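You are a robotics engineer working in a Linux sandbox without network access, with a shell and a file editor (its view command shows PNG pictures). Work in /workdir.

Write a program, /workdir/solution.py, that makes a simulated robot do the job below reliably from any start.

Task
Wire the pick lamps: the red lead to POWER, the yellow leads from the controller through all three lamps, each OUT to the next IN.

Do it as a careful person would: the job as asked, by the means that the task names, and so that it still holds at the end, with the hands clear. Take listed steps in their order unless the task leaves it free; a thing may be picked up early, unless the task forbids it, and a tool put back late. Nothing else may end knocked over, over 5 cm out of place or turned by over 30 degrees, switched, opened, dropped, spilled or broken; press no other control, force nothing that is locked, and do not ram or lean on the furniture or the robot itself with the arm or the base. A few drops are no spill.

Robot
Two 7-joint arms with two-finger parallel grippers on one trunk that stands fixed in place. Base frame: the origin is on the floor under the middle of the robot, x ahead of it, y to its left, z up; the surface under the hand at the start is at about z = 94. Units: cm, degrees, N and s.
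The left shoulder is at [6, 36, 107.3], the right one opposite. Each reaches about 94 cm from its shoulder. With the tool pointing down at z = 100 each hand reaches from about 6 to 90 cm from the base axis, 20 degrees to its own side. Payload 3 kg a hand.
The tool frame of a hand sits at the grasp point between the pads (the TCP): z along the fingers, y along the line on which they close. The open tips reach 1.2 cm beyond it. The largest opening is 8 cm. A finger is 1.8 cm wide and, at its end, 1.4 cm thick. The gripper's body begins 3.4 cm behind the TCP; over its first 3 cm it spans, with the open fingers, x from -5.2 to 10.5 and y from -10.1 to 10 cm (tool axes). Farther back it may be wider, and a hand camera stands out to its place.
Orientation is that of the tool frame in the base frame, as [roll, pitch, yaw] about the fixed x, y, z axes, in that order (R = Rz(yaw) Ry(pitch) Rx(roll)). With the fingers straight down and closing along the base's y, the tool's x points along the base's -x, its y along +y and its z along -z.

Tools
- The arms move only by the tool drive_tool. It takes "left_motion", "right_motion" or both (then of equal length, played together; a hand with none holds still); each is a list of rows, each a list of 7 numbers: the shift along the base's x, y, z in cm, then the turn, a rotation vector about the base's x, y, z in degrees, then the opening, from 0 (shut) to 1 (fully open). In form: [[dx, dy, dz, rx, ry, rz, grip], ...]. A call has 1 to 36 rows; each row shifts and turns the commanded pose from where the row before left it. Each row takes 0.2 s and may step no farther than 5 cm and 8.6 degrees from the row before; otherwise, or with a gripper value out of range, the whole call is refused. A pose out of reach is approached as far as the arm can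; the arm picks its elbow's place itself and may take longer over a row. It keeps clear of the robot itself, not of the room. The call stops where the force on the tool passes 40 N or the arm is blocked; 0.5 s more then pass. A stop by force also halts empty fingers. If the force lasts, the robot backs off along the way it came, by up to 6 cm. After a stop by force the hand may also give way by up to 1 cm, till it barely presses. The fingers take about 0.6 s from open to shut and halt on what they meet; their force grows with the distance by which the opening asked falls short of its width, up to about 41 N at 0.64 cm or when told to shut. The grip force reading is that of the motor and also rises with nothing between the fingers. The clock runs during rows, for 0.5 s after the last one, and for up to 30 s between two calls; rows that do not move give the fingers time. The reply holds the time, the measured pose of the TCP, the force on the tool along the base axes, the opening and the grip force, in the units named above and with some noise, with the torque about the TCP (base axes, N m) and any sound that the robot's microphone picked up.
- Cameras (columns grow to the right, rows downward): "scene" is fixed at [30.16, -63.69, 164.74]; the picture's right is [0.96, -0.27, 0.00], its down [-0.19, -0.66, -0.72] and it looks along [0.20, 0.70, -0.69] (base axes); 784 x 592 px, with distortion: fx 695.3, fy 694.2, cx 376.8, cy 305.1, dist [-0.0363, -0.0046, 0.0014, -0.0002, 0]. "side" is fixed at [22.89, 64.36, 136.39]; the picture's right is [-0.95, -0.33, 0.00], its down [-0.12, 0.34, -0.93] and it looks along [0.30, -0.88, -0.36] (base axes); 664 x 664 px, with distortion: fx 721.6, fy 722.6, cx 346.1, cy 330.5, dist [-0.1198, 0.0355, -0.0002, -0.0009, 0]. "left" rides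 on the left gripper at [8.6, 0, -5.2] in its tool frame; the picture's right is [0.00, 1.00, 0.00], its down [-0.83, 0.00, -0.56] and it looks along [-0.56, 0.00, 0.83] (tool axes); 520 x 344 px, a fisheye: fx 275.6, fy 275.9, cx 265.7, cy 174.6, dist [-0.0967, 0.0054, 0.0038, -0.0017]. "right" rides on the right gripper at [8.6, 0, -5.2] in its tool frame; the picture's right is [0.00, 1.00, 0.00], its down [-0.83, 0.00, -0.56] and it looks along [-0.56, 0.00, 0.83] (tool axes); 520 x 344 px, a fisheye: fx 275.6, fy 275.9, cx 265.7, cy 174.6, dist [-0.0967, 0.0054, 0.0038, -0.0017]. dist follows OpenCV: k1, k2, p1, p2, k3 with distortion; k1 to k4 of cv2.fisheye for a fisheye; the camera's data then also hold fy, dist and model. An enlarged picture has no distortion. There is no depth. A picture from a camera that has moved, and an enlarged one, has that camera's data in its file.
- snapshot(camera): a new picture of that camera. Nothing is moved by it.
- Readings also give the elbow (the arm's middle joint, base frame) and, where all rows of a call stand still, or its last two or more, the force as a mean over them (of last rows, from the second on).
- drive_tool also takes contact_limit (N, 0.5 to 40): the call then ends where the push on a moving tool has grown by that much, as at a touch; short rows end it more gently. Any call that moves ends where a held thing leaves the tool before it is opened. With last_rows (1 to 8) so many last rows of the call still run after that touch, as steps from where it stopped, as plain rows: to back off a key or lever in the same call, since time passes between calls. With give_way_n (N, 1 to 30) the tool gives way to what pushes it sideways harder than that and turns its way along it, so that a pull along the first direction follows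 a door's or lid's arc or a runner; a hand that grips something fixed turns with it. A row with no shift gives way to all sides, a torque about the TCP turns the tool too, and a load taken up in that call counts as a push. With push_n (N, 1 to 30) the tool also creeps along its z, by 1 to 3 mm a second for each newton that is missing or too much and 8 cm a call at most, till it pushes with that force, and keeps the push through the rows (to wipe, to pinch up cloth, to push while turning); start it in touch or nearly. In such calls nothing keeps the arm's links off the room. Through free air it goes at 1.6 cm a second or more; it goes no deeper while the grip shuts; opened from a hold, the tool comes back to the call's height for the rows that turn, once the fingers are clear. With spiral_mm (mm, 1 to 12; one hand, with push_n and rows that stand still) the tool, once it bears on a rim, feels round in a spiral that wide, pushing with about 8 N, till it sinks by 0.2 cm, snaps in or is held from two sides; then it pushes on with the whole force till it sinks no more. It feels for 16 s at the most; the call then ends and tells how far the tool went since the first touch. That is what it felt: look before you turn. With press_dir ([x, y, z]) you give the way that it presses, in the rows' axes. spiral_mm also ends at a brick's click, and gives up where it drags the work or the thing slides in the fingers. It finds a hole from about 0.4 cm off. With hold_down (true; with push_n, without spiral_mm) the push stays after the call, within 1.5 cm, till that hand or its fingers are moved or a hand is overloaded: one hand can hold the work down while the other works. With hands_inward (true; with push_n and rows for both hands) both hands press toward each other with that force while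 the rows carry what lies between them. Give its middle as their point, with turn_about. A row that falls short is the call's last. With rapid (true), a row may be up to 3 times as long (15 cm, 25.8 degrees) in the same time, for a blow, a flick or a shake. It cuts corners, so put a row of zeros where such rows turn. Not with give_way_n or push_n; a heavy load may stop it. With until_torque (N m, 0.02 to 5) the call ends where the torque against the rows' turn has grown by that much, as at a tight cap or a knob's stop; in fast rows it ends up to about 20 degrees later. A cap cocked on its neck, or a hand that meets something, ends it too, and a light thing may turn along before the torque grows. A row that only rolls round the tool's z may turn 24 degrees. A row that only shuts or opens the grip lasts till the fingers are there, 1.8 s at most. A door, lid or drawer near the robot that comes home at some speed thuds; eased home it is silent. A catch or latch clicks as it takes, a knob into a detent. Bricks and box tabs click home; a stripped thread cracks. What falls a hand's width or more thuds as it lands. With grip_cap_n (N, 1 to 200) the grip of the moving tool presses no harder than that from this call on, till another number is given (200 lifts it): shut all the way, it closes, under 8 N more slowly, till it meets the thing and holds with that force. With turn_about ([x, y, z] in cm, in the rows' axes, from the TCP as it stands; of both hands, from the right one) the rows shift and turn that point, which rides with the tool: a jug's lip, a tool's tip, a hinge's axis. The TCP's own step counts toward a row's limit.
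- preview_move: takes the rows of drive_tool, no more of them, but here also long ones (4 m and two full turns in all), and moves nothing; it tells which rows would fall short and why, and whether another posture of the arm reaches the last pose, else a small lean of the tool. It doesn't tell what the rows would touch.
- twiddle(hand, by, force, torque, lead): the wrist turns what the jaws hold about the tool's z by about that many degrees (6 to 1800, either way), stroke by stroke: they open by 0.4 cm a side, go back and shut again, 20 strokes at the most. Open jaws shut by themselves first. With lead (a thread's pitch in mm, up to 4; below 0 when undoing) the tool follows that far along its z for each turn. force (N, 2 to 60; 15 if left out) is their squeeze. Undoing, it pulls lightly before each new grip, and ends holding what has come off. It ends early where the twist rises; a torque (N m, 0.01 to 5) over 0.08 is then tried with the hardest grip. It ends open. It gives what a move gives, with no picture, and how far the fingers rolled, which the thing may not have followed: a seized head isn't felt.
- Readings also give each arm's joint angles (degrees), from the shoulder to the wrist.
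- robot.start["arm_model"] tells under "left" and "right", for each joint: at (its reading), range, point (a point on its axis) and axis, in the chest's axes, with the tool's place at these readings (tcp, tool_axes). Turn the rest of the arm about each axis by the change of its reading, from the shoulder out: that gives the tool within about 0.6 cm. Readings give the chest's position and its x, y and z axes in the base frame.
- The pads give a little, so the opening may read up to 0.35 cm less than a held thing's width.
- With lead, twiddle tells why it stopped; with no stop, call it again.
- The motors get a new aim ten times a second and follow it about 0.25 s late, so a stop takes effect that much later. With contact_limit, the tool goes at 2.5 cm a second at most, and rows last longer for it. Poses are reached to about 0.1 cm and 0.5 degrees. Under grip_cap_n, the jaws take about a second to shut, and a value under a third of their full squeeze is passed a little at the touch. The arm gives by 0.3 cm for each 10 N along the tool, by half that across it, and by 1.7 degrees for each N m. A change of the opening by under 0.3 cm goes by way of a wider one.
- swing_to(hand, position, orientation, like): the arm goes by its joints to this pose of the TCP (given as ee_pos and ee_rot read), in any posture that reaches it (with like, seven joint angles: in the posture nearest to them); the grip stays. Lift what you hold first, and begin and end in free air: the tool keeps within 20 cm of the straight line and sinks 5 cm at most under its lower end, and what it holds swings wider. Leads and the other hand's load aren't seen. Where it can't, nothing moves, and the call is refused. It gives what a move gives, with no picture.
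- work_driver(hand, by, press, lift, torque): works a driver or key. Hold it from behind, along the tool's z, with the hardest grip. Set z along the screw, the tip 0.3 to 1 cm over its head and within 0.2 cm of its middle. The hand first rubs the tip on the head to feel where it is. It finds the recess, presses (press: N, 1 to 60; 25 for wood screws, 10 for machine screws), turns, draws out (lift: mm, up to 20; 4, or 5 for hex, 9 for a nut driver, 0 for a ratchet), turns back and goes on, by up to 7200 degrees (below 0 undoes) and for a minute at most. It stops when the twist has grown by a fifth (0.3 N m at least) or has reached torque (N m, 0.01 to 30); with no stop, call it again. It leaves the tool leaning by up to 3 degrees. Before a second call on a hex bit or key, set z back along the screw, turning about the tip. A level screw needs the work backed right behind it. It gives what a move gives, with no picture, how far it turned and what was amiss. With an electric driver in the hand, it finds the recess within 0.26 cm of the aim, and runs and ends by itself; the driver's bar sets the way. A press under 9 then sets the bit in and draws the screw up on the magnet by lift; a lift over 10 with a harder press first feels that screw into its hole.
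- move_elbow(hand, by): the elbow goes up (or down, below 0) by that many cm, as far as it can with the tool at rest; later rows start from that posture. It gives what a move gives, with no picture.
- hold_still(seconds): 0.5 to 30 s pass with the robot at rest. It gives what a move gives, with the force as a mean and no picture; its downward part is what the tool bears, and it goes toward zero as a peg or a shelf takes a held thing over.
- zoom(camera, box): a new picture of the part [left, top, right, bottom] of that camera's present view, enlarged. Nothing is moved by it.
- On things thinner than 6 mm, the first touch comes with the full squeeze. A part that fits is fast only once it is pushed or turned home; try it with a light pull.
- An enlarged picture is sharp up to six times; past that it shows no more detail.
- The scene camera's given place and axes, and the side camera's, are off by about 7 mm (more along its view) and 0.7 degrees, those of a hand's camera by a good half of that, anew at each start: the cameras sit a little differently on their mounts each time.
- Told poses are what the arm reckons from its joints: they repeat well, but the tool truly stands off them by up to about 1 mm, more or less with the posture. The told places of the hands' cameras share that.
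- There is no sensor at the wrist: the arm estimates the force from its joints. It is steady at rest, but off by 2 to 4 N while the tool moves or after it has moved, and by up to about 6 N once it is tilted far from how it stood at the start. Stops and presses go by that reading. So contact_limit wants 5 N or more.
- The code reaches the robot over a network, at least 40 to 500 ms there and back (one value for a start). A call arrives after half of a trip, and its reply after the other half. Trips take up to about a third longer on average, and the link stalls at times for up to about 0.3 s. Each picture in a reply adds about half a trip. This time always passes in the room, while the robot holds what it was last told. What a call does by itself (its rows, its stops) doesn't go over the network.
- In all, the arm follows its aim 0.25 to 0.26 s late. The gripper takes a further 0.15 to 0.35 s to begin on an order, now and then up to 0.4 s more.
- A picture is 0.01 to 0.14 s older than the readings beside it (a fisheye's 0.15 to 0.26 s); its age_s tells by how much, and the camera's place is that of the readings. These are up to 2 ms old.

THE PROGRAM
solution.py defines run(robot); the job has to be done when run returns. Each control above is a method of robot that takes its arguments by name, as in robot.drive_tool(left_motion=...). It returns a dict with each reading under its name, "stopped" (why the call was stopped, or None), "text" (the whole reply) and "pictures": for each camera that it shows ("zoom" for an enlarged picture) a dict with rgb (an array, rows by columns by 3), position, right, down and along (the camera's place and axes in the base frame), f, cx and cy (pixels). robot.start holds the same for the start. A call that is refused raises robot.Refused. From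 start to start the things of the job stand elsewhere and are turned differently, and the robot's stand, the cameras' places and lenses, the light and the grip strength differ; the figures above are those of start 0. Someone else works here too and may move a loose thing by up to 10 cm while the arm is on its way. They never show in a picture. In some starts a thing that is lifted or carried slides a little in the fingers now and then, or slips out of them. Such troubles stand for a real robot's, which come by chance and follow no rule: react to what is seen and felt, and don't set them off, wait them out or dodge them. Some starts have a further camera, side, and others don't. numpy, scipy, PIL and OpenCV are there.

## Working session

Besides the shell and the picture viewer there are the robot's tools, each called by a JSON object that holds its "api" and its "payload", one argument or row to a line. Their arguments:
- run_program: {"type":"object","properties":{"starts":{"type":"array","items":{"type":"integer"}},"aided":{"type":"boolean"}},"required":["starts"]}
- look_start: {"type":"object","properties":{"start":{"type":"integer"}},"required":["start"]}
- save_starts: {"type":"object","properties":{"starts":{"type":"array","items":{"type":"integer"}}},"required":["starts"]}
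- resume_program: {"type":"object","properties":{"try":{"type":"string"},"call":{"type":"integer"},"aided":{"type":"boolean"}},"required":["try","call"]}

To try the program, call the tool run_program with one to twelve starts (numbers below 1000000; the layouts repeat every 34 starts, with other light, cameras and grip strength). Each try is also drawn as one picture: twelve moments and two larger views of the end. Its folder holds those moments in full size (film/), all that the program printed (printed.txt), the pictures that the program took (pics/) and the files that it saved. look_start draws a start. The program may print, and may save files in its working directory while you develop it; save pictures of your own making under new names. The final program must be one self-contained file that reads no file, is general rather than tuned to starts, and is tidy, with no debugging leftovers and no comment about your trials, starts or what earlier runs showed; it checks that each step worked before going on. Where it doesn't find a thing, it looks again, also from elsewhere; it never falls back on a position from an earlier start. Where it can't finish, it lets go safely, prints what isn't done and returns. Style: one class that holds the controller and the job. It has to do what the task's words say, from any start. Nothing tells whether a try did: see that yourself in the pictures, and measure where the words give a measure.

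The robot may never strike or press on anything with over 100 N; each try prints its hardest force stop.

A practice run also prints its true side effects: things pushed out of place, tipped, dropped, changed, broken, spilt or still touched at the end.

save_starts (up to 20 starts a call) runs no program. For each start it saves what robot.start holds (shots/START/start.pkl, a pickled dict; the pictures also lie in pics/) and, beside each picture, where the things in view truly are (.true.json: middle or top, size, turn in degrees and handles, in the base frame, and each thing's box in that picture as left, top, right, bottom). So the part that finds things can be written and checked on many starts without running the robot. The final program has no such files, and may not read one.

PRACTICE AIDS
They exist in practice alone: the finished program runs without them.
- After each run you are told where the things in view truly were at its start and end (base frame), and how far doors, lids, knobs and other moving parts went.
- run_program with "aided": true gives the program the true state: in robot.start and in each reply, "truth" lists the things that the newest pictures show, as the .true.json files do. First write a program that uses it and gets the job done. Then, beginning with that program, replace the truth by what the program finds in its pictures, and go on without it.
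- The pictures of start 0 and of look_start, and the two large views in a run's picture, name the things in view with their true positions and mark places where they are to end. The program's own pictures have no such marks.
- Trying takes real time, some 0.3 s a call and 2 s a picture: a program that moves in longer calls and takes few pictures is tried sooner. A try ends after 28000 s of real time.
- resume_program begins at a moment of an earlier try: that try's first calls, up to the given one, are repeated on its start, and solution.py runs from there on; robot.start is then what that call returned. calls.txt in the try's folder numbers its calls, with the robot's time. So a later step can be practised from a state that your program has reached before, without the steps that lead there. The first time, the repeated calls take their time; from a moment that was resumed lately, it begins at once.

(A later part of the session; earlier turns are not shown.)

```bash
cd /workdir && ls && cat job.py
```

```text
__pycache__
job.py
lib.py
m1.py
m2.py
m3.py
m4.py
montage.py
pics
runs
shots
solution.py
start0
t1.py
v
"""Wire the pick lamps: battery to POWER, then controller -> lamp 1 -> lamp 2 -> lamp 3.

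Lengths are in cm, angles in degrees, forces in N, places in the base frame.
A plug's frame has x toward its pin, y to its left and z up.
"""
import itertools
from types import SimpleNamespace

import cv2
import numpy as np
from scipy import ndimage
from scipy.optimize import least_squares
from scipy.spatial.transform import Rotation

BENCH = 94.0
UP = np.array([0.0, 0.0, 1.0])
SIDE = {"left": 1, "right": -1}

# The row of boxes, from the battery's end.
SOCKET_NAMES = ("controller POWER", "controller OUT", "lamp 1 IN", "lamp 1 OUT",
                "lamp 2 IN", "lamp 2 OUT", "lamp 3 IN")
SOCKET_STEPS = np.array([0.0, 6.4, 13.3, 19.7, 26.6, 33.0, 39.9])
SOCKET_HEIGHT = 3.6
BOX_HEIGHT = 10.5
RING_RADIUS = 1.2
HOLE_RADIUS = 0.32
LINKS = (("red", (0,)), ("yellow", (1, 2)), ("yellow", (3, 4)), ("yellow", (5, 6)))

# A plug: a body with rounded edges, a pin ahead of it and a boot behind it.
BODY = np.array([1.5, 0.8, 0.8])
ROUNDING = 0.22
PIN = 1.0
BOOT = 1.0
CORE = np.array(list(itertools.product((-1, 1), repeat=3))) * (BODY - ROUNDING)
CABLE_LENGTH = 25.0
CABLE_RADIUS = 0.22

# The hold: fingers leaning toward the box, so that the hand clears both box and bench.
TILT = 25.0
HOLD_BACK = 0.65
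HOLD_HIGH = 1.05
OPEN = 2.8
FINGER = 1.4
# Solid parts of the hand as (low corner, high corner) in tool axes.
HAND_BODY = ((-2.0, -10.2, -10.5), (2.0, 10.2, -3.4))
HAND_BLOCK = ((-5.2, -1.9, -8.3), (-2.9, 1.9, -4.6))
HAND_CAMERA = ((7.7, -1.3, -8.5), (10.2, 1.3, -5.1))

TRIES_PER_LINK = 14


# ---------------------------------------------------------------- geometry

def turn(axis, angle):
    return Rotation.from_euler(axis, angle, degrees=True).as_matrix()


def tool_axes(tilt, yaw):
    """Fingers down, leaning forward by tilt, the whole turned about the vertical by yaw."""
    return turn("z", yaw) @ turn("y", -tilt) @ np.diag([-1.0, 1.0, -1.0])


def unit(vectors):
    return vectors / (np.linalg.norm(vectors, axis=-1, keepdims=True) + 1e-12)


def wrap(angle):
    return (angle + 180.0) % 360.0 - 180.0


def heading(vector):
    return float(np.degrees(np.arctan2(vector[1], vector[0])))


def grid(xs, ys, zs):
    return np.stack(np.meshgrid(xs, ys, zs, indexing="ij"), -1)


def box_distance(points, low, high):
    """Signed distance of points from an upright box, negative inside."""
    out = np.maximum(np.asarray(low) - points, points - np.asarray(high))
    return np.linalg.norm(np.maximum(out, 0), axis=-1) + np.minimum(out.max(-1), 0)


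def box_edges(low, high, count=40):
    """Points along the twelve edges of a box."""
    share = np.linspace(0, 1, count)
    edges = [np.roll(np.column_stack([share, np.full(count, a), np.full(count, b)]), k, 1)
             for k in range(3) for a in (0, 1) for b in (0, 1)]
    return low + np.vstack(edges) * np.subtract(high, low)


def plug_distance(plug, points):
    """Signed distance of points from a plug, its pin and boot included."""
    local = (points - plug.centre) @ plug.axes
    stem = np.array([BODY[0] + PIN, 0.35, 0.35])
    return np.minimum(box_distance(local, -BODY, BODY), box_distance(local, -stem, stem))


def plug_points(plug):
    """Points all through a plug, its pin and boot included."""
    body = grid(*[np.linspace(-half, half, n) for half, n in zip(BODY, (13, 5, 5))])
    stem = grid(np.linspace(-BODY[0] - BOOT, BODY[0] + PIN, 17), (-0.3, 0.3), (0.3,))
    return plug.centre + np.vstack([body.reshape(-1, 3), stem.reshape(-1, 3)]) @ plug.axes.T


# ---------------------------------------------------------------- pictures

def make_view(picture):
    """A hand camera's picture with its grey values and how red and how yellow it is."""
    rgb = cv2.GaussianBlur(np.asarray(picture["rgb"], np.float32), (0, 0), 0.6)
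    r, g, b = cv2.split(rgb)
    tint = {"red": r - np.maximum(g, b), "yellow": np.minimum(r, g) - b}
    least = {"red": 0.16, "yellow": 0.12}
    mask = {colour: np.clip(0.5 + (tint[colour] / (r + 30) - least[colour]) / 0.16, 0, 1)
            for colour in tint}
    return SimpleNamespace(
        origin=np.array(picture["position"], float),
        axes=np.array([picture["right"], picture["down"], picture["along"]], float),
        focal=np.array([picture["f"], picture.get("fy", picture["f"])]),
        centre=np.array([picture["cx"], picture["cy"]]),
        dist=picture["dist"] if picture.get("model") == "fisheye" else None,
        grey=rgb.mean(2), tint=tint, mask=mask)


def remounted(view, error):
    """The view with its camera shifted and turned by a mounting error, in its own axes."""
    axes = Rotation.from_rotvec(error[3:], degrees=True).as_matrix() @ view.axes
    return SimpleNamespace(**{**vars(view), "origin": view.origin + error[:3] @ view.axes,
                              "axes": axes})


def project(view, points):
    seen = (points - view.origin) @ view.axes.T
    if view.dist is None:
        return view.centre + view.focal * seen[..., :2] / seen[..., 2:]
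    radius = np.linalg.norm(seen[..., :2], axis=-1, keepdims=True) + 1e-9
    angle = np.minimum(np.arctan2(radius, seen[..., 2:]), 1.4)
    bent = angle * (1 + sum(k * angle ** (2 * n + 2) for n, k in enumerate(view.dist)))
    return view.centre + view.focal * seen[..., :2] * bent / radius


def sample(view, image, points):
    """The image's values where the points appear; NaN outside the picture."""
    pixels = project(view, points)
    return ndimage.map_coordinates(image, [pixels[..., 1], pixels[..., 0]], order=1, cval=np.nan)


def colour_in_all(views, colour, points):
    """How surely the points have this colour in every view that shows them."""
    shown = [sample(view, view.mask[colour], points) for view in views]
    return np.nan_to_num(np.fmin.reduce(shown))


def onto_plane(view, points, place, normal):
    """The points moved along their lines of sight onto a plane."""
    sight = points - view.origin
    return view.origin + sight * (((place - view.origin) @ normal) / (sight @ normal))[..., None]


# ---------------------------------------------------------------- sockets

def make_row(x, y, z, yaw):
    """The sockets' places, and the axes that a seated plug has."""
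    axes = turn("z", yaw)
    return SimpleNamespace(sockets=np.array([x, y, z]) - SOCKET_STEPS[:, None] * axes[:, 1],
                           axes=axes, inward=axes[:, 0], left=axes[:, 1], yaw=yaw)


def search_row(views):
    """The rough place of the seven white rings, or None."""
    cell = 0.25
    xs, ys = np.arange(40, 95, cell), np.arange(-70, 70, cell)
    places = grid(xs, ys, [BENCH + SOCKET_HEIGHT])
    around = np.arange(8) * np.pi / 4
    circle = np.column_stack([0 * around, np.cos(around), np.sin(around)])
    ringness = 0
    for view in views:
        light = np.log(view.grey + 8)
        step = (sample(view, light, places + 0.65 * RING_RADIUS * circle)
                - sample(view, light, places + 1.4 * RING_RADIUS * circle))
        weakest = np.sort(np.nan_to_num(step), -1)[..., :3].mean(-1)
        ringness = ringness + ndimage.maximum_filter(np.clip(weakest, 0, 0.3), 5)
    best, row = 0.1, None
    for yaw in np.arange(-30.0, 30.5):
        shifts = np.round(SOCKET_STEPS[:, None] * turn("z", yaw)[:2, 1] / cell).astype(int)
        rings = np.stack([np.roll(ringness, tuple(shift), (0, 1)) for shift in shifts])
        score = ndimage.gaussian_filter((rings.mean(0) + rings.min(0)) / 2, 1.5)
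        i, j = np.unravel_index(score.argmax(), score.shape)
        if score[i, j] > best:
            best, row = score[i, j], make_row(xs[i], ys[j], BENCH + SOCKET_HEIGHT, yaw)
    return row


def match_socket(view, row, guess, reach, search):
    """Where on the boxes' face the middle of a socket shows, comparing out to reach."""
    cell = reach / 24
    span = np.arange(-round((reach + search) / cell), round((reach + search) / cell) + 1) * cell
    patch = sample(view, view.grey, guess + grid([0], span, span)[0] @ row.axes.T)
    if np.isnan(patch).mean() > 0.4:
        return None
    patch = np.nan_to_num(patch, nan=np.nanmedian(patch)).astype(np.float32)
    radius = np.hypot(*np.mgrid[-24:25, -24:25]) * cell
    ring = ((radius > HOLE_RADIUS) & (radius < RING_RADIUS)).astype(np.float32)
    score = cv2.matchTemplate(patch, cv2.GaussianBlur(ring, (0, 0), 1.2), cv2.TM_CCOEFF_NORMED)
    i, j = np.unravel_index(score.argmax(), score.shape)
    if score[i, j] < 0.8:
        return None
    return guess + span[i + 24] * row.left + span[j + 24] * UP


def centre_circle(view, row, middle, radius, band):
    """Centre a bright or dark disc on the boxes' face by its rim; None if it is half hidden."""
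    around = np.arange(48) * np.pi / 24
    spokes = np.outer(np.cos(around), row.left) + np.outer(np.sin(around), UP)
    radii = radius + np.linspace(-band, band, 45)
    for _ in range(2):
        grey = sample(view, view.grey, middle + spokes[:, None] * radii[:, None])
        if np.isnan(grey).any(1).sum() > 12:
            return None
        inner, outer = grey[:, :6].mean(1), grey[:, -6:].mean(1)
        contrast = abs(np.nanmedian(inner - outer))
        clean = ((abs(inner - np.nanmedian(inner)) < 0.2 * contrast)
                 & (abs(outer - np.nanmedian(outer)) < 0.2 * contrast))
        if clean.sum() < 36:
            return None
        inside = (grey[clean] - outer[clean, None]) / (inner - outer)[clean, None]
        rim = 2 * band * np.clip(inside, -0.2, 1.2).mean(1)
        terms = np.column_stack([np.cos(around), np.sin(around), np.ones(48)])[clean]
        shift = np.linalg.lstsq(terms, rim, rcond=None)[0]
        middle = middle + shift[0] * row.left + shift[1] * UP
    return middle


def ring_pixels(view, row):
    """{socket: pixel} for the rings that the view shows whole."""
    pixels = {}
    for socket, guess in enumerate(row.sockets):
        middle = match_socket(view, row, guess, 1.35 * RING_RADIUS, 1.8)
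        if middle is not None:
            middle = centre_circle(view, row, middle, RING_RADIUS, 0.45)
        if middle is not None:
            pixels[socket] = project(view, middle)
    return pixels


def adjust_row(row, sightings):
    """Fit the row and both cameras' mounting errors to (hand, view, ring pixels) sightings."""
    def mounts(values):
        return {"left": values[4:10], "right": values[10:16]}

    def misses(values):
        sockets = make_row(*values[:4]).sockets
        parts = [[(values[2] - BENCH - SOCKET_HEIGHT) / 0.03], values[4:] / 0.5]
        for hand, view, pixels in sightings:
            seen = project(remounted(view, mounts(values)[hand]), sockets[list(pixels)])
            parts.append((seen - list(pixels.values())).ravel() / 0.6)
        return np.concatenate(parts)

    fit = least_squares(misses, np.r_[row.sockets[0], row.yaw, np.zeros(12)], loss="soft_l1")
    return make_row(*fit.x[:4]), mounts(fit.x), float(np.median(abs(fit.fun)))


# ---------------------------------------------------------------- plugs

def make_plug(colour, centre, axes):
    return SimpleNamespace(colour=colour, centre=np.array(centre, float), axes=axes,
                           support=0.0, socket=None, mate=None, cable=None)


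def flat_corners(view, frame, centre, axes):
    """The body's core corners and their roundings on a plane across the line of sight."""
    seen = (centre + CORE @ axes.T - view.origin) @ frame.axes.T
    scale = frame.distance / seen[:, 2]
    return seen[:, :2] * scale[:, None], ROUNDING * scale


def outline_points(view, plug, reach):
    """The edge of the plug's colour, looked for within reach of its expected outline."""
    sight = unit(plug.centre - view.origin)
    across = unit(np.cross(view.axes[1], sight))
    frame = SimpleNamespace(axes=np.array([across, np.cross(sight, across), sight]),
                            distance=np.linalg.norm(plug.centre - view.origin))
    corners, rounding = flat_corners(view, frame, plug.centre, plug.axes)
    hull = cv2.convexHull(corners.astype(np.float32), returnPoints=False)[:, 0]
    starts, normals = [], []
    for a, b in zip(hull, np.roll(hull, -1)):
        side = corners[b] - corners[a]
        normal = unit(np.array([side[1], -side[0]]))
        normal *= np.sign(normal @ (corners[a] - corners.mean(0)))
        count = int(np.ceil(np.linalg.norm(side) / 0.13))
        for share in (np.arange(count) + 0.5) / max(count, 1):
            radius = rounding[a] + share * (rounding[b] - rounding[a])
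            starts.append(corners[a] + share * side + radius * normal)
            normals.append(normal)
    starts, normals = np.array(starts), np.array(normals)

    pixel = frame.distance / view.focal[0]
    gap = max(1.6 * pixel, 0.03)
    offsets = np.arange(-reach, reach + 1e-6, gap / 5)
    flat = starts[:, None] + normals[:, None] * offsets[:, None]

    def along(image, shift):
        return sample(view, image, plug.centre + (flat + shift * normals[:, None]) @ frame.axes[:2])

    tint, mask = view.tint[plug.colour], view.mask[plug.colour]
    fall = along(tint, -gap / 2) - along(tint, gap / 2)
    shown = ~np.isnan(fall).any(1)
    fall = np.nan_to_num(fall * (along(mask, -1.3 * gap) > 0.5) * (along(mask, 1.3 * gap) < 0.7))
    steepest = fall.argmax(1)
    lines = np.arange(len(starts))
    found = shown & (fall[lines, steepest] > 12) & (abs(offsets[steepest]) < 0.95 * reach)
    return SimpleNamespace(view=view, frame=frame, points=flat[lines, steepest][found],
                           shown=int(shown.sum()), slack=max(0.5 * pixel, 0.02))


def outline_misses(edge, centre, axes):
    """How far outside the body's outline each edge point lies."""
    corners, rounding = flat_corners(edge.view, edge.frame, centre, axes)
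    sides = (corners[:, None] - corners[None])[~np.eye(8, dtype=bool)]
    around = np.arange(24) * np.pi / 12
    normals = np.vstack([unit(sides[:, ::-1] * [1, -1]),
                         np.column_stack([np.cos(around), np.sin(around)])])
    extent = (normals @ corners.T + rounding).max(1)
    return (edge.points @ normals.T - extent).max(1)


def fit_plug(views, guess, spread, reaches=(0.6, 0.35, 0.25)):
    """The plug's pose that best explains its outline in all the views.

    spread says how far it may lie from the guess: three shifts, then three turns, in its
    own axes. The result's support is the share of its outline that was really seen.
    """
    def pose(values):
        return (guess.centre + guess.axes @ values[:3],
                guess.axes @ Rotation.from_rotvec(values[3:], degrees=True).as_matrix())

    def misses(values):
        scaled = np.concatenate([outline_misses(e, *pose(values)) / e.slack for e in edges])
        softened = np.sign(scaled) * soft * np.sqrt(np.log1p((scaled / soft) ** 2))
        return np.r_[0.4 * softened, values / spread]

    values = np.zeros(6)
    plug = make_plug(guess.colour, guess.centre, guess.axes)
    for reach in reaches:
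        edges = [outline_points(view, plug, reach) for view in views]
        if sum(len(edge.points) for edge in edges) < 12:
            return plug
        soft = max(1.0, (reach - 0.2) / 2 / edges[0].slack)
        values = least_squares(misses, values, x_scale=spread, max_nfev=15).x
        plug = make_plug(guess.colour, *pose(values))
    good = sum((abs(outline_misses(e, plug.centre, plug.axes)) < 2.5 * e.slack).sum() for e in edges)
    inside = grid(np.linspace(-1.2, 1.2, 7), (-0.62, 0.62), (0.55,)) @ plug.axes.T + plug.centre
    if colour_in_all(views, plug.colour, inside).mean() > 0.8:
        plug.support = float(good / max(sum(edge.shown for edge in edges), 1))
    return plug


def seated_plugs(views, row):
    """The plugs that stick in sockets, with how far each stands out from the face."""
    plugs = []
    for (socket, place), colour in itertools.product(enumerate(row.sockets), ("red", "yellow")):
        guess = make_plug(colour, place - (BODY[0] + 0.2) * row.inward, row.axes)
        if colour_in_all(views, colour, guess.centre + 0.5 * CORE @ row.axes.T).mean() < 0.6:
            continue
        plug = fit_plug(views, guess, (1.0, 0.15, 0.04, 2.0, 2.0, 3.0))
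        plug.gap = float((place - plug.centre) @ row.inward - BODY[0])
        if plug.support > 0.45 and plug.gap < PIN:
            plug.socket = socket
            plugs.append(plug)
    return plugs


def loose_plugs(views, row, colour, known):
    """The plugs of one colour that lie before the row; which end is the pin is still open."""
    cell = 0.2
    middle = np.mean([view.origin for view in views], axis=0)
    xs = np.arange(middle[0] - 16, row.sockets[:, 0].max(), cell)
    ys = np.arange(middle[1] - 32, middle[1] + 32, cell)
    heights, yaws = BENCH + BODY[2] + np.array([0.0, 0.7, 1.4, 2.1]), np.arange(-90, 90, 10)
    layers = colour_in_all(views, colour, grid(xs, ys, heights)).astype(np.float32)
    window = grid(*2 * [np.arange(-12, 13) * cell], [0])[:, :, 0]
    scores = []
    for yaw in yaws:
        depth = box_distance((window @ turn("z", yaw))[..., :2], -BODY[:2], BODY[:2])
        body, border = depth < -0.1, (depth > 0.25) & (depth < 0.65)
        kernel = body / body.sum() - 0.4 * border / border.sum()
        scores.append(cv2.filter2D(layers, -1, kernel.astype(np.float32)))
    scores = np.stack(scores, -1) - 0.03 * (heights - heights[0])[:, None]
    best = scores.max((2, 3))
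    peaks = np.argwhere((best == ndimage.maximum_filter(best, 7)) & (best > 0.62))
    fits = []
    for i, j in sorted(peaks, key=lambda peak: -best[tuple(peak)])[:14]:
        level, way = np.unravel_index(scores[i, j].argmax(), scores.shape[2:])
        guess = make_plug(colour, (xs[i], ys[j], heights[level]), turn("z", yaws[way]))
        if all(plug_distance(other, guess.centre) > 0 for other in known):
            fits.append(fit_plug(views, guess, (1.0, 1.0, 0.3, 4.0, 4.0, 20.0)))
    plugs = []
    for plug in sorted(fits, key=lambda fit: -fit.support):
        core = plug.centre + 0.7 * CORE @ plug.axes.T
        if plug.support > 0.45 and all(plug_distance(o, core).min() > 0 for o in known + plugs):
            plugs.append(plug)
    return plugs


# ---------------------------------------------------------------- cables

def cable_end(view, plug, end):
    """Where and which way a cable would leave that end (+1 or -1), as seen on the bench."""
    points = plug.centre + np.outer([BODY[0] + BOOT + 0.2, 4.0], end * plug.axes[:, 0])
    near, far = onto_plane(view, points, (BENCH + CABLE_RADIUS) * UP, UP)
    return near, heading(far - near)


def follow_cable(view, colour, start, way, length):
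    """Smooth paths along the colour. Yields for each half centimetre the cheapest ones:
    (length so far, costs, headings, paths)."""
    stride = 0.5
    bends = np.array([0, 3, -3, 7, -7, 12, -12, 19, -19, 28, -28], float)
    width = 0.13 * view.focal[0] / (view.origin[2] - BENCH)
    ridge = np.clip(cv2.GaussianBlur(view.mask[colour], (0, 0), width) / 0.6, 0, 1)
    aside = turn("z", way)[:, 1]
    shifts, swings = grid((-0.2, 0, 0.2), (-10, 0, 10), [0]).reshape(-1, 3).T[:2]
    paths = (start + shifts[:, None] * aside)[:, None]
    ways, costs = way + swings, swings ** 2 / 300 + shifts ** 2 * 5
    for step in range(1, int(length / stride) + 1):
        parent = np.repeat(np.arange(len(ways)), len(bends))
        bend = np.tile(bends, len(ways))
        ways = ways[parent] + bend
        ahead = np.column_stack([np.cos(np.radians(ways)), np.sin(np.radians(ways)), 0 * ways])
        places = paths[parent, -1] + stride * ahead
        missing = 1 - np.nan_to_num(sample(view, ridge, places), nan=0.6)
        costs = costs[parent] + 1.5 * missing + bend ** 2 / 300
        order = np.argsort(costs)
        cells = np.round(np.column_stack([places[:, :2] / 0.2, ways / 7]))[order] @ [1e6, 1e3, 1]
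        keep = order[np.sort(np.unique(cells, return_index=True)[1])][:500]
        paths = np.concatenate([paths[parent[keep]], places[keep, None]], axis=1)
        ways, costs = ways[keep], costs[keep]
        yield step * stride, costs, ways, paths


def cable_routes(view, plugs):
    """{(plug, end, other plug, its end): (cost, path)} for cables that could join two plugs."""
    ends = {(i, end): cable_end(view, plug, end) for i, plug in enumerate(plugs)
            for end in ((-1, 1) if plug.socket is None else (-1,))}
    routes = {}
    for source, (start, way) in ends.items():
        for length, costs, ways, paths in follow_cable(view, "yellow", start, way, 1.25 * CABLE_LENGTH):
            if costs[0] > 20:
                break
            if length < 0.75 * CABLE_LENGTH:
                continue
            for target, (goal, goal_way) in ends.items():
                total = (costs + (np.linalg.norm(paths[:, -1] - goal, axis=1) / 0.35) ** 2
                         + (wrap(ways - goal_way + 180) / 20) ** 2
                         + ((length - CABLE_LENGTH) / 1.5) ** 2)
                best = total.argmin()
                if target[0] != source[0] and total[best] < routes.get(source + target, (30,))[0]:
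                    routes[source + target] = (float(total[best]), paths[best])
    return routes


def point_pin_away(plug, cable_at):
    if cable_at > 0:
        plug.axes = plug.axes @ turn("z", 180)


def orient_alone(views, plug):
    """Turn a plug's frame so that its pin is at the end from which no cable leads."""
    trails = {end: min((list(follow_cable(view, plug.colour, *cable_end(view, plug, end), 10))[-1]
                        for view in views), key=lambda trail: trail[1][0]) for end in (-1, 1)}
    end = min(trails, key=lambda e: trails[e][1][0])
    plug.cable = trails[end][3][0]
    point_pin_away(plug, end)


def pair_plugs(views, plugs):
    """Give each yellow plug its mate and its cable, by the cheapest set of cables."""
    routes = {}
    for view in views:
        for key, (cost, path) in cable_routes(view, plugs).items():
            for name, way in ((key, path), (key[2:] + key[:2], path[::-1])):
                routes.setdefault(name, []).append((cost, way))
    prices = {key: np.mean((sorted(cost for cost, _ in found) + [30])[:2])
              for key, found in routes.items()}

    def cheapest(left):
        if not left:
            return 0.0, []
        cost, keys = cheapest(left[1:])
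        options = [(cost + 11, keys)]
        for key, price in prices.items():
            if key[0] == left[0] and key[2] in left[1:]:
                cost, keys = cheapest([i for i in left[1:] if i != key[2]])
                options.append((cost + price, keys + [key]))
        return min(options)

    for key in cheapest(list(range(len(plugs))))[1]:
        one, other = plugs[key[0]], plugs[key[2]]
        path = min(routes[key], key=lambda route: route[0])[1]
        one.mate, one.cable, other.mate, other.cable = other, path, one, path[::-1]
        one.price = other.price = prices[key]
        point_pin_away(one, key[1])
        point_pin_away(other, key[3])


def find_plugs(views, row):
    """All the plugs in the views, seated or loose, with their cables."""
    plugs = seated_plugs(views, row)
    for colour in ("red", "yellow"):
        plugs += loose_plugs(views, row, colour, plugs)
    pair_plugs(views, [plug for plug in plugs if plug.colour == "yellow"])
    for plug in plugs:
        if plug.mate is None and plug.socket is None:
            orient_alone(views, plug)
    return plugs


def curl(cable):
    """How far a cable turns to the left along its way."""
    steps = np.diff(cable, axis=0)
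    return wrap(np.diff(np.degrees(np.arctan2(steps[:, 1], steps[:, 0])))).sum()
```

```bash
cd /workdir && cat solution.py && echo ------- && cat lib.py && echo ------- && cat t1.py && echo ---- && cat m1.py | head -40 && ls runs runs/010_start0 shots/0 shots/0/pics
```

```text
import sys,os
sys.path.insert(0,'/workdir')
from lib import *
OFF=np.array([0,6.4,13.3,19.7,26.6,33.0,39.9])
def plugs(rep): return [t for t in rep['truth'] if 'plug' in t['name']] if isinstance(rep['truth'],list) else [t for t in rep['truth']['things'] if 'plug' in t['name']]
def run(robot):
    sys.stdout=open('log.txt','w',buffering=1)
    c=Ctl(robot); h='left'
    c.go('right',[42,-40,125])
    side=robot.start['pictures']['side']; scene=robot.start['pictures']['scene']
    def truth():
        r=c.snap('scene','t'); P=plugs(r)
        for t in P: print('  T',t['name'],t['centre'],t['yaw'],t['tilt'],t['foot_top_z'])
        return P
    def do(P,yaw,i,slow):
        a=np.radians(yaw); u=np.array([np.cos(a),np.sin(a),0])
        G=np.array([P[0],P[1],95.62])-0.7*u
        c.go(h,G+[0,0,6],toolR(30,yaw),g=0.33)
        c.go(h,G,step=1.5)
        c.zoom(h,[195,204,335,344],f'open{i}')
        c.go(h,g=0,still=2)
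        c.zoom(h,[195,204,335,344],f'shut{i}')
        c.go(h,G+[0,0,2.7],step=1)
        S=np.array([64.25-2.2,11.15-OFF[i],97.5+0.82])
        c.go(h,S-[2.5,0,0],toolR(30),step=1.5,still=2)
        c.snap(h,f'pre{i}')
        c.zoom(h,[195,204,335,344],f'prez{i}')
        c.zoom('side',box_at(side,S,120),f'side{i}')
        if slow:
            for d in np.arange(-1.3,0.35,0.1):
                L=c.go(h,S+[d,0,0],still=2)
                if abs(L[h+'_ft_force'][0])>25 or L['stopped']: break
            print(L['text'][-300:])
        else:
            L=c.go(h,S+[0.5,0,0],step=0.2,contact_limit=20); 
        c.zoom('side',box_at(side,S,120),f'sidein{i}')
        truth()
        if slow:
            p=c.p[h].copy()
            for d in (0.1,0.2,0.3,0.4,0.5,0.6,0.7):
                L=c.go(h,p-[d,0,0],still=2)
            c.go(h,p,still=2)
        c.go(h,g=0.33,still=2)
        c.go(h,c.p[h]+[-2,0,3.5]);c.go(h,c.p[h]+[-6,0,8],toolR(0))
        c.zoom('side',box_at(side,S,120),f'sideout{i}')
        c.snap(h,f'after{i}')
        return truth()
    P=do([58.0,10.9],4,0,True)
    P=do([55.4,5.6],-1,1,False)
    q=min([t for t in P if t['centre'][2]<96],key=lambda t:abs(t['centre'][1]+3))
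    P=do(q['centre'],q['yaw']+90,2,False)
-------
import numpy as np, cv2, time, pickle, os
from scipy.spatial.transform import Rotation as Rot
DOWN=np.diag([-1.,1,-1])
def toolR(tilt=0,yaw=0,roll=0):
    return Rot.from_euler('z',yaw,degrees=True).as_matrix()@Rot.from_euler('x',roll,degrees=True).as_matrix()@Rot.from_euler('y',-tilt,degrees=True).as_matrix()@DOWN
class Ctl:
    def __init__(s,robot):
        s.r=robot; s.last=robot.start; s.n=0
        s.p={h:np.array(s.last[h+'_ee_pos']) for h in('left','right')}
        s.R={h:Rot.from_euler('xyz',s.last[h+'_ee_rot'],degrees=True).as_matrix() for h in('left','right')}
        s.g={h:s.last[h+'_opening']/8 for h in('left','right')}
    def sync(s,h):
        s.p[h]=np.array(s.last[h+'_ee_pos']); s.R[h]=Rot.from_euler('xyz',s.last[h+'_ee_rot'],degrees=True).as_matrix()
    def go(s,h,p=None,R=None,g=None,step=3,still=0,**kw):
        p=s.p[h] if p is None else np.array(p,float); R=s.R[h] if R is None else R
        g=s.g[h] if g is None else g
        d=p-s.p[h]; rv=Rot.from_matrix(R@s.R[h].T).as_rotvec(degrees=True)
        n=int(max(1,np.ceil(np.linalg.norm(d)/step),np.ceil(np.linalg.norm(rv)/6)))
        rows=[[*(d/n),*(rv/n),min(1,g)]]*n+[[0]*6+[min(1,g)]]*still
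        rows=[[float(v) for v in r] for r in rows]
        t=time.time()
        s.last=s.r.drive_tool(**{h+'_motion':rows},**kw)
        s.p[h],s.R[h],s.g[h]=p,R,g
        L=s.last
        print(f"go {h} {np.round(p,2)} -> {L[h+'_ee_pos']} rot {L[h+'_ee_rot']} F {L[h+'_ft_force']} M {L[h+'_moment']} op {L[h+'_opening']} gf {L[h+'_grasp_force']} t {L['clock']} stop {L['stopped']} wall {time.time()-t:.1f} pics {list(L.get('pictures',{}))}")
        if L['stopped']: s.sync(h); print(L['text'])
        return L
    def keep(s,rep,name):
        d={k:v for k,v in rep.items() if k!='pictures'}
        d['pictures']={c:dict(p) for c,p in rep['pictures'].items()}
        pickle.dump(d,open(f'{name}.pkl','wb'))
    def snap(s,c,name):
        t=time.time(); r=s.r.snapshot(camera=c); s.keep(r,name); print('snap',c,time.time()-t,r.get('clock')); return r
    def zoom(s,c,box,name):
        t=time.time(); r=s.r.zoom(camera=c,box=[int(b) for b in box]); s.keep(r,name); print('zoom',c,time.time()-t,r.get('clock')); return r
def axes(p): return np.array([p['right'],p['down'],p['along']])
def project(p,X):
    X=np.atleast_2d(np.array(X,float)); c=(X-p['position'])@axes(p).T
    f=p['f'];fy=p.get('fy',f); m=p.get('model'); k=p.get('dist')
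    if m=='fisheye':
        r=np.hypot(c[:,0],c[:,1])+1e-12; th=np.arctan2(r,c[:,2]); t2=th*th
        d=th*(1+t2*(k[0]+t2*(k[1]+t2*(k[2]+t2*k[3])))); x=c[:,0]/r*d;y=c[:,1]/r*d
    else:
        x=c[:,0]/c[:,2];y=c[:,1]/c[:,2]
        if m=='radial':
            r2=x*x+y*y; q=1+r2*(k[0]+r2*(k[1]+r2*k[4]))
            x,y=x*q+2*k[2]*x*y+k[3]*(r2+2*x*x),y*q+k[2]*(r2+2*y*y)+2*k[3]*x*y
    return np.c_[p['cx']+f*x,p['cy']+fy*y]
def rays(p,uv):
    uv=np.atleast_2d(np.array(uv,float)); f=p['f'];fy=p.get('fy',f); m=p.get('model'); k=p.get('dist')
    x=(uv[:,0]-p['cx'])/f;y=(uv[:,1]-p['cy'])/fy
    if m=='fisheye':
        d=np.hypot(x,y)+1e-12; th=d.copy()
        for _ in range(20):
            t2=th*th; th=d/(1+t2*(k[0]+t2*(k[1]+t2*(k[2]+t2*k[3]))))
        c=np.c_[x/d*np.sin(th),y/d*np.sin(th),np.cos(th)]
    else:
        if m=='radial':
            q=cv2.undistortPoints(np.c_[x,y][:,None],np.eye(3),np.array(k))[:,0]; x,y=q.T
        c=np.c_[x,y,np.ones_like(x)]; c/=np.linalg.norm(c,axis=1)[:,None]
    return c@axes(p)
def box_at(p,X,w,h=None):
    u,v=project(p,X)[0]; h=h or w*p['rgb'].shape[0]/p['rgb'].shape[1]
    return [u-w/2,v-h/2,u+w/2,v+h/2]
def box_at(p,X,w,h=None):
    u,v=project(p,X)[0]; h=h or w; H,W=p['rgb'].shape[:2]
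    u=np.clip(u,w/2,W-w/2); v=np.clip(v,h/2,H-h/2)
    return [u-w/2,v-h/2,u+w/2,v+h/2]
-------
import pickle,json,time,sys,glob
from job import *
import job
def draw(view,pic,plugs,scale=2):
    im=cv2.resize(np.ascontiguousarray(pic[...,::-1]),None,fx=scale,fy=scale,interpolation=cv2.INTER_CUBIC)
    P=lambda X:tuple(np.round((project(view,np.array(X))+.5)*scale-.5).astype(int).tolist())
    for k,p in enumerate(plugs):
        C=p.centre+np.sign(CORE)*BODY@p.axes.T
        for i in range(8):
            for j in range(i):
                if bin(i^j).count('1')==1: cv2.line(im,P(C[i]),P(C[j]),(255,0,255),1)
        cv2.circle(im,P(p.centre+2.5*p.axes[:,0]),3,(0,0,255),-1)
        cv2.putText(im,f'{k}:{p.support:.2f}',P(p.centre+[4,0,0]),0,.45,(0,255,0),1)
        if p.cable is not None:
            for q in p.cable: cv2.circle(im,P(q),1,[(255,0,0),(0,0,255),(0,128,0),(0,0,0)][min(k,next((i for i,o in enumerate(plugs) if o is p.mate),k))%4],-1)
    return im
def desc(p,plugs=()):
    e=Rotation.from_matrix(p.axes).as_euler('ZYX',degrees=True)
    m=next((i for i,o in enumerate(plugs) if o is p.mate),None)
    return f"{p.colour[0]} {p.centre.round(2).tolist()} ypr {e.round(1).tolist()} s{p.support:.2f}"+(f" sock {p.socket} gap {p.gap:.2f}" if p.socket is not None else "")+(f" mate {m} {getattr(p,'price',0):.1f} L{(len(p.cable)-1)/2} curl {curl(p.cable):.0f}" if m is not None else "")
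if __name__=='__main__':
  for d in sorted(glob.glob('runs/008_start*')):
    n=int(d.split('start')[1]); s=pickle.load(open(f'shots/{n}/start.pkl','rb'))
    t=time.time(); row=search_row([make_view(s['pictures'][h]) for h in SIDE]); print(n,row.sockets[0],row.yaw,time.time()-t)
    pics=[(f.split('/')[-1][:-6],make_view(list(pickle.load(open(f,'rb'))['pictures'].values())[0])) for f in sorted(glob.glob(d+'/*t[0-9][0-9].pkl'))]
    S=[(h,v,ring_pixels(v,row)) for h,v in pics]; print([len(x[2]) for x in S])
    for sub in [range(8),(4,5,6,1),(4,5,0),(4,5,6,7),(4,5,0,1)]:
        r,m,e=adjust_row(row,[S[i+o] for o in(0,8) for i in sub]); print('  ',r.sockets[0].round(2),round(r.yaw,2),m['left'].round(2),m['right'].round(2),round(e,2))
----
from lib import *
import glob
def L(n,d='runs/005_start0'):
    r=pickle.load(open(f'{d}/{n}.pkl','rb')); return list(r['pictures'].values())[0]
def rings(p):
    g=cv2.cvtColor(p['rgb'],cv2.COLOR_RGB2GRAY)
    out=[]
    for t in range(70,200,10):
        cs,h=cv2.findContours((g>t).astype(np.uint8),cv2.RETR_CCOMP,cv2.CHAIN_APPROX_NONE)
        if h is None: continue
        for c,hh in zip(cs,h[0]):
            if hh[3]<0 and hh[2]>=0 and len(c)>20:
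                e=cv2.fitEllipse(c); a=cv2.contourArea(c)
                if abs(a/(np.pi/4*e[1][0]*e[1][1])-1)<0.03 and cv2.contourArea(cs[hh[2]])<0.2*a and np.linalg.norm(cs[hh[2]].mean(0)[0]-e[0])<2:
                    out.append((*e[0],*e[1],t,np.sqrt(cv2.contourArea(cs[hh[2]])/a)))
    out=np.array(out); res=[]
    while len(out):
        m=np.hypot(*(out[:,:2]-out[0,:2]).T)<3; res.append(np.median(out[m],0)); out=out[~m]
    return sorted(res,key=lambda r:r[0])
def tri(obs):
    A=np.zeros((3,3));b=np.zeros(3)
    for p,uv in obs:
        d=rays(p,uv)[0];M=np.eye(3)-np.outer(d,d);A+=M;b+=M@p['position']
    return np.linalg.solve(A,b)
if __name__=='__main__':
  for n in ['a','b','az','bz','bz2','d','dz','c']:
    p=L(n); print(n,p['position'])
    for r in rings(p):
        d=rays(p,r[:2])[0]; X=p['position']+d*(64.2-p['position'][0])/d[0]
        print('  ',np.round(r,2),np.round(X,2))
  a,b=L('a'),L('b')
  ra,rb=rings(a),rings(b)
  for r in ra:
    best=min(rb,key=lambda q:np.linalg.norm(project(a,tri([(a,r[:2]),(b,q[:2])]))[0]-r[:2]))
    X=tri([(a,r[:2]),(b,best[:2])]);print(X,project(a,X)[0]-r[:2])
runs:
002_start1
004_start0
005_start0
006_start0
007_start0
008_start0
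008_start14
008_start6
009_start0
010_start0

runs/010_start0:
after0.pkl
after1.pkl
after2.pkl
calls.txt
film
film.png
log.txt
open0.pkl
open1.pkl
open2.pkl
pics
pre0.pkl
pre1.pkl
pre2.pkl
prez0.pkl
prez1.pkl
prez2.pkl
printed.txt
shut0.pkl
shut1.pkl
shut2.pkl
side0.pkl
side1.pkl
side2.pkl
sidein0.pkl
sidein1.pkl
sidein2.pkl
sideout0.pkl
sideout1.pkl
sideout2.pkl
solution.py
t.pkl

shots/0:
pics
start.pkl

shots/0/pics:
000_left.json
000_left.png
000_left.true.json
000_right.json
000_right.png
000_right.true.json
000_scene.json
000_scene.png
000_scene.true.json
000_side.json
000_side.png
000_side.true.json
```

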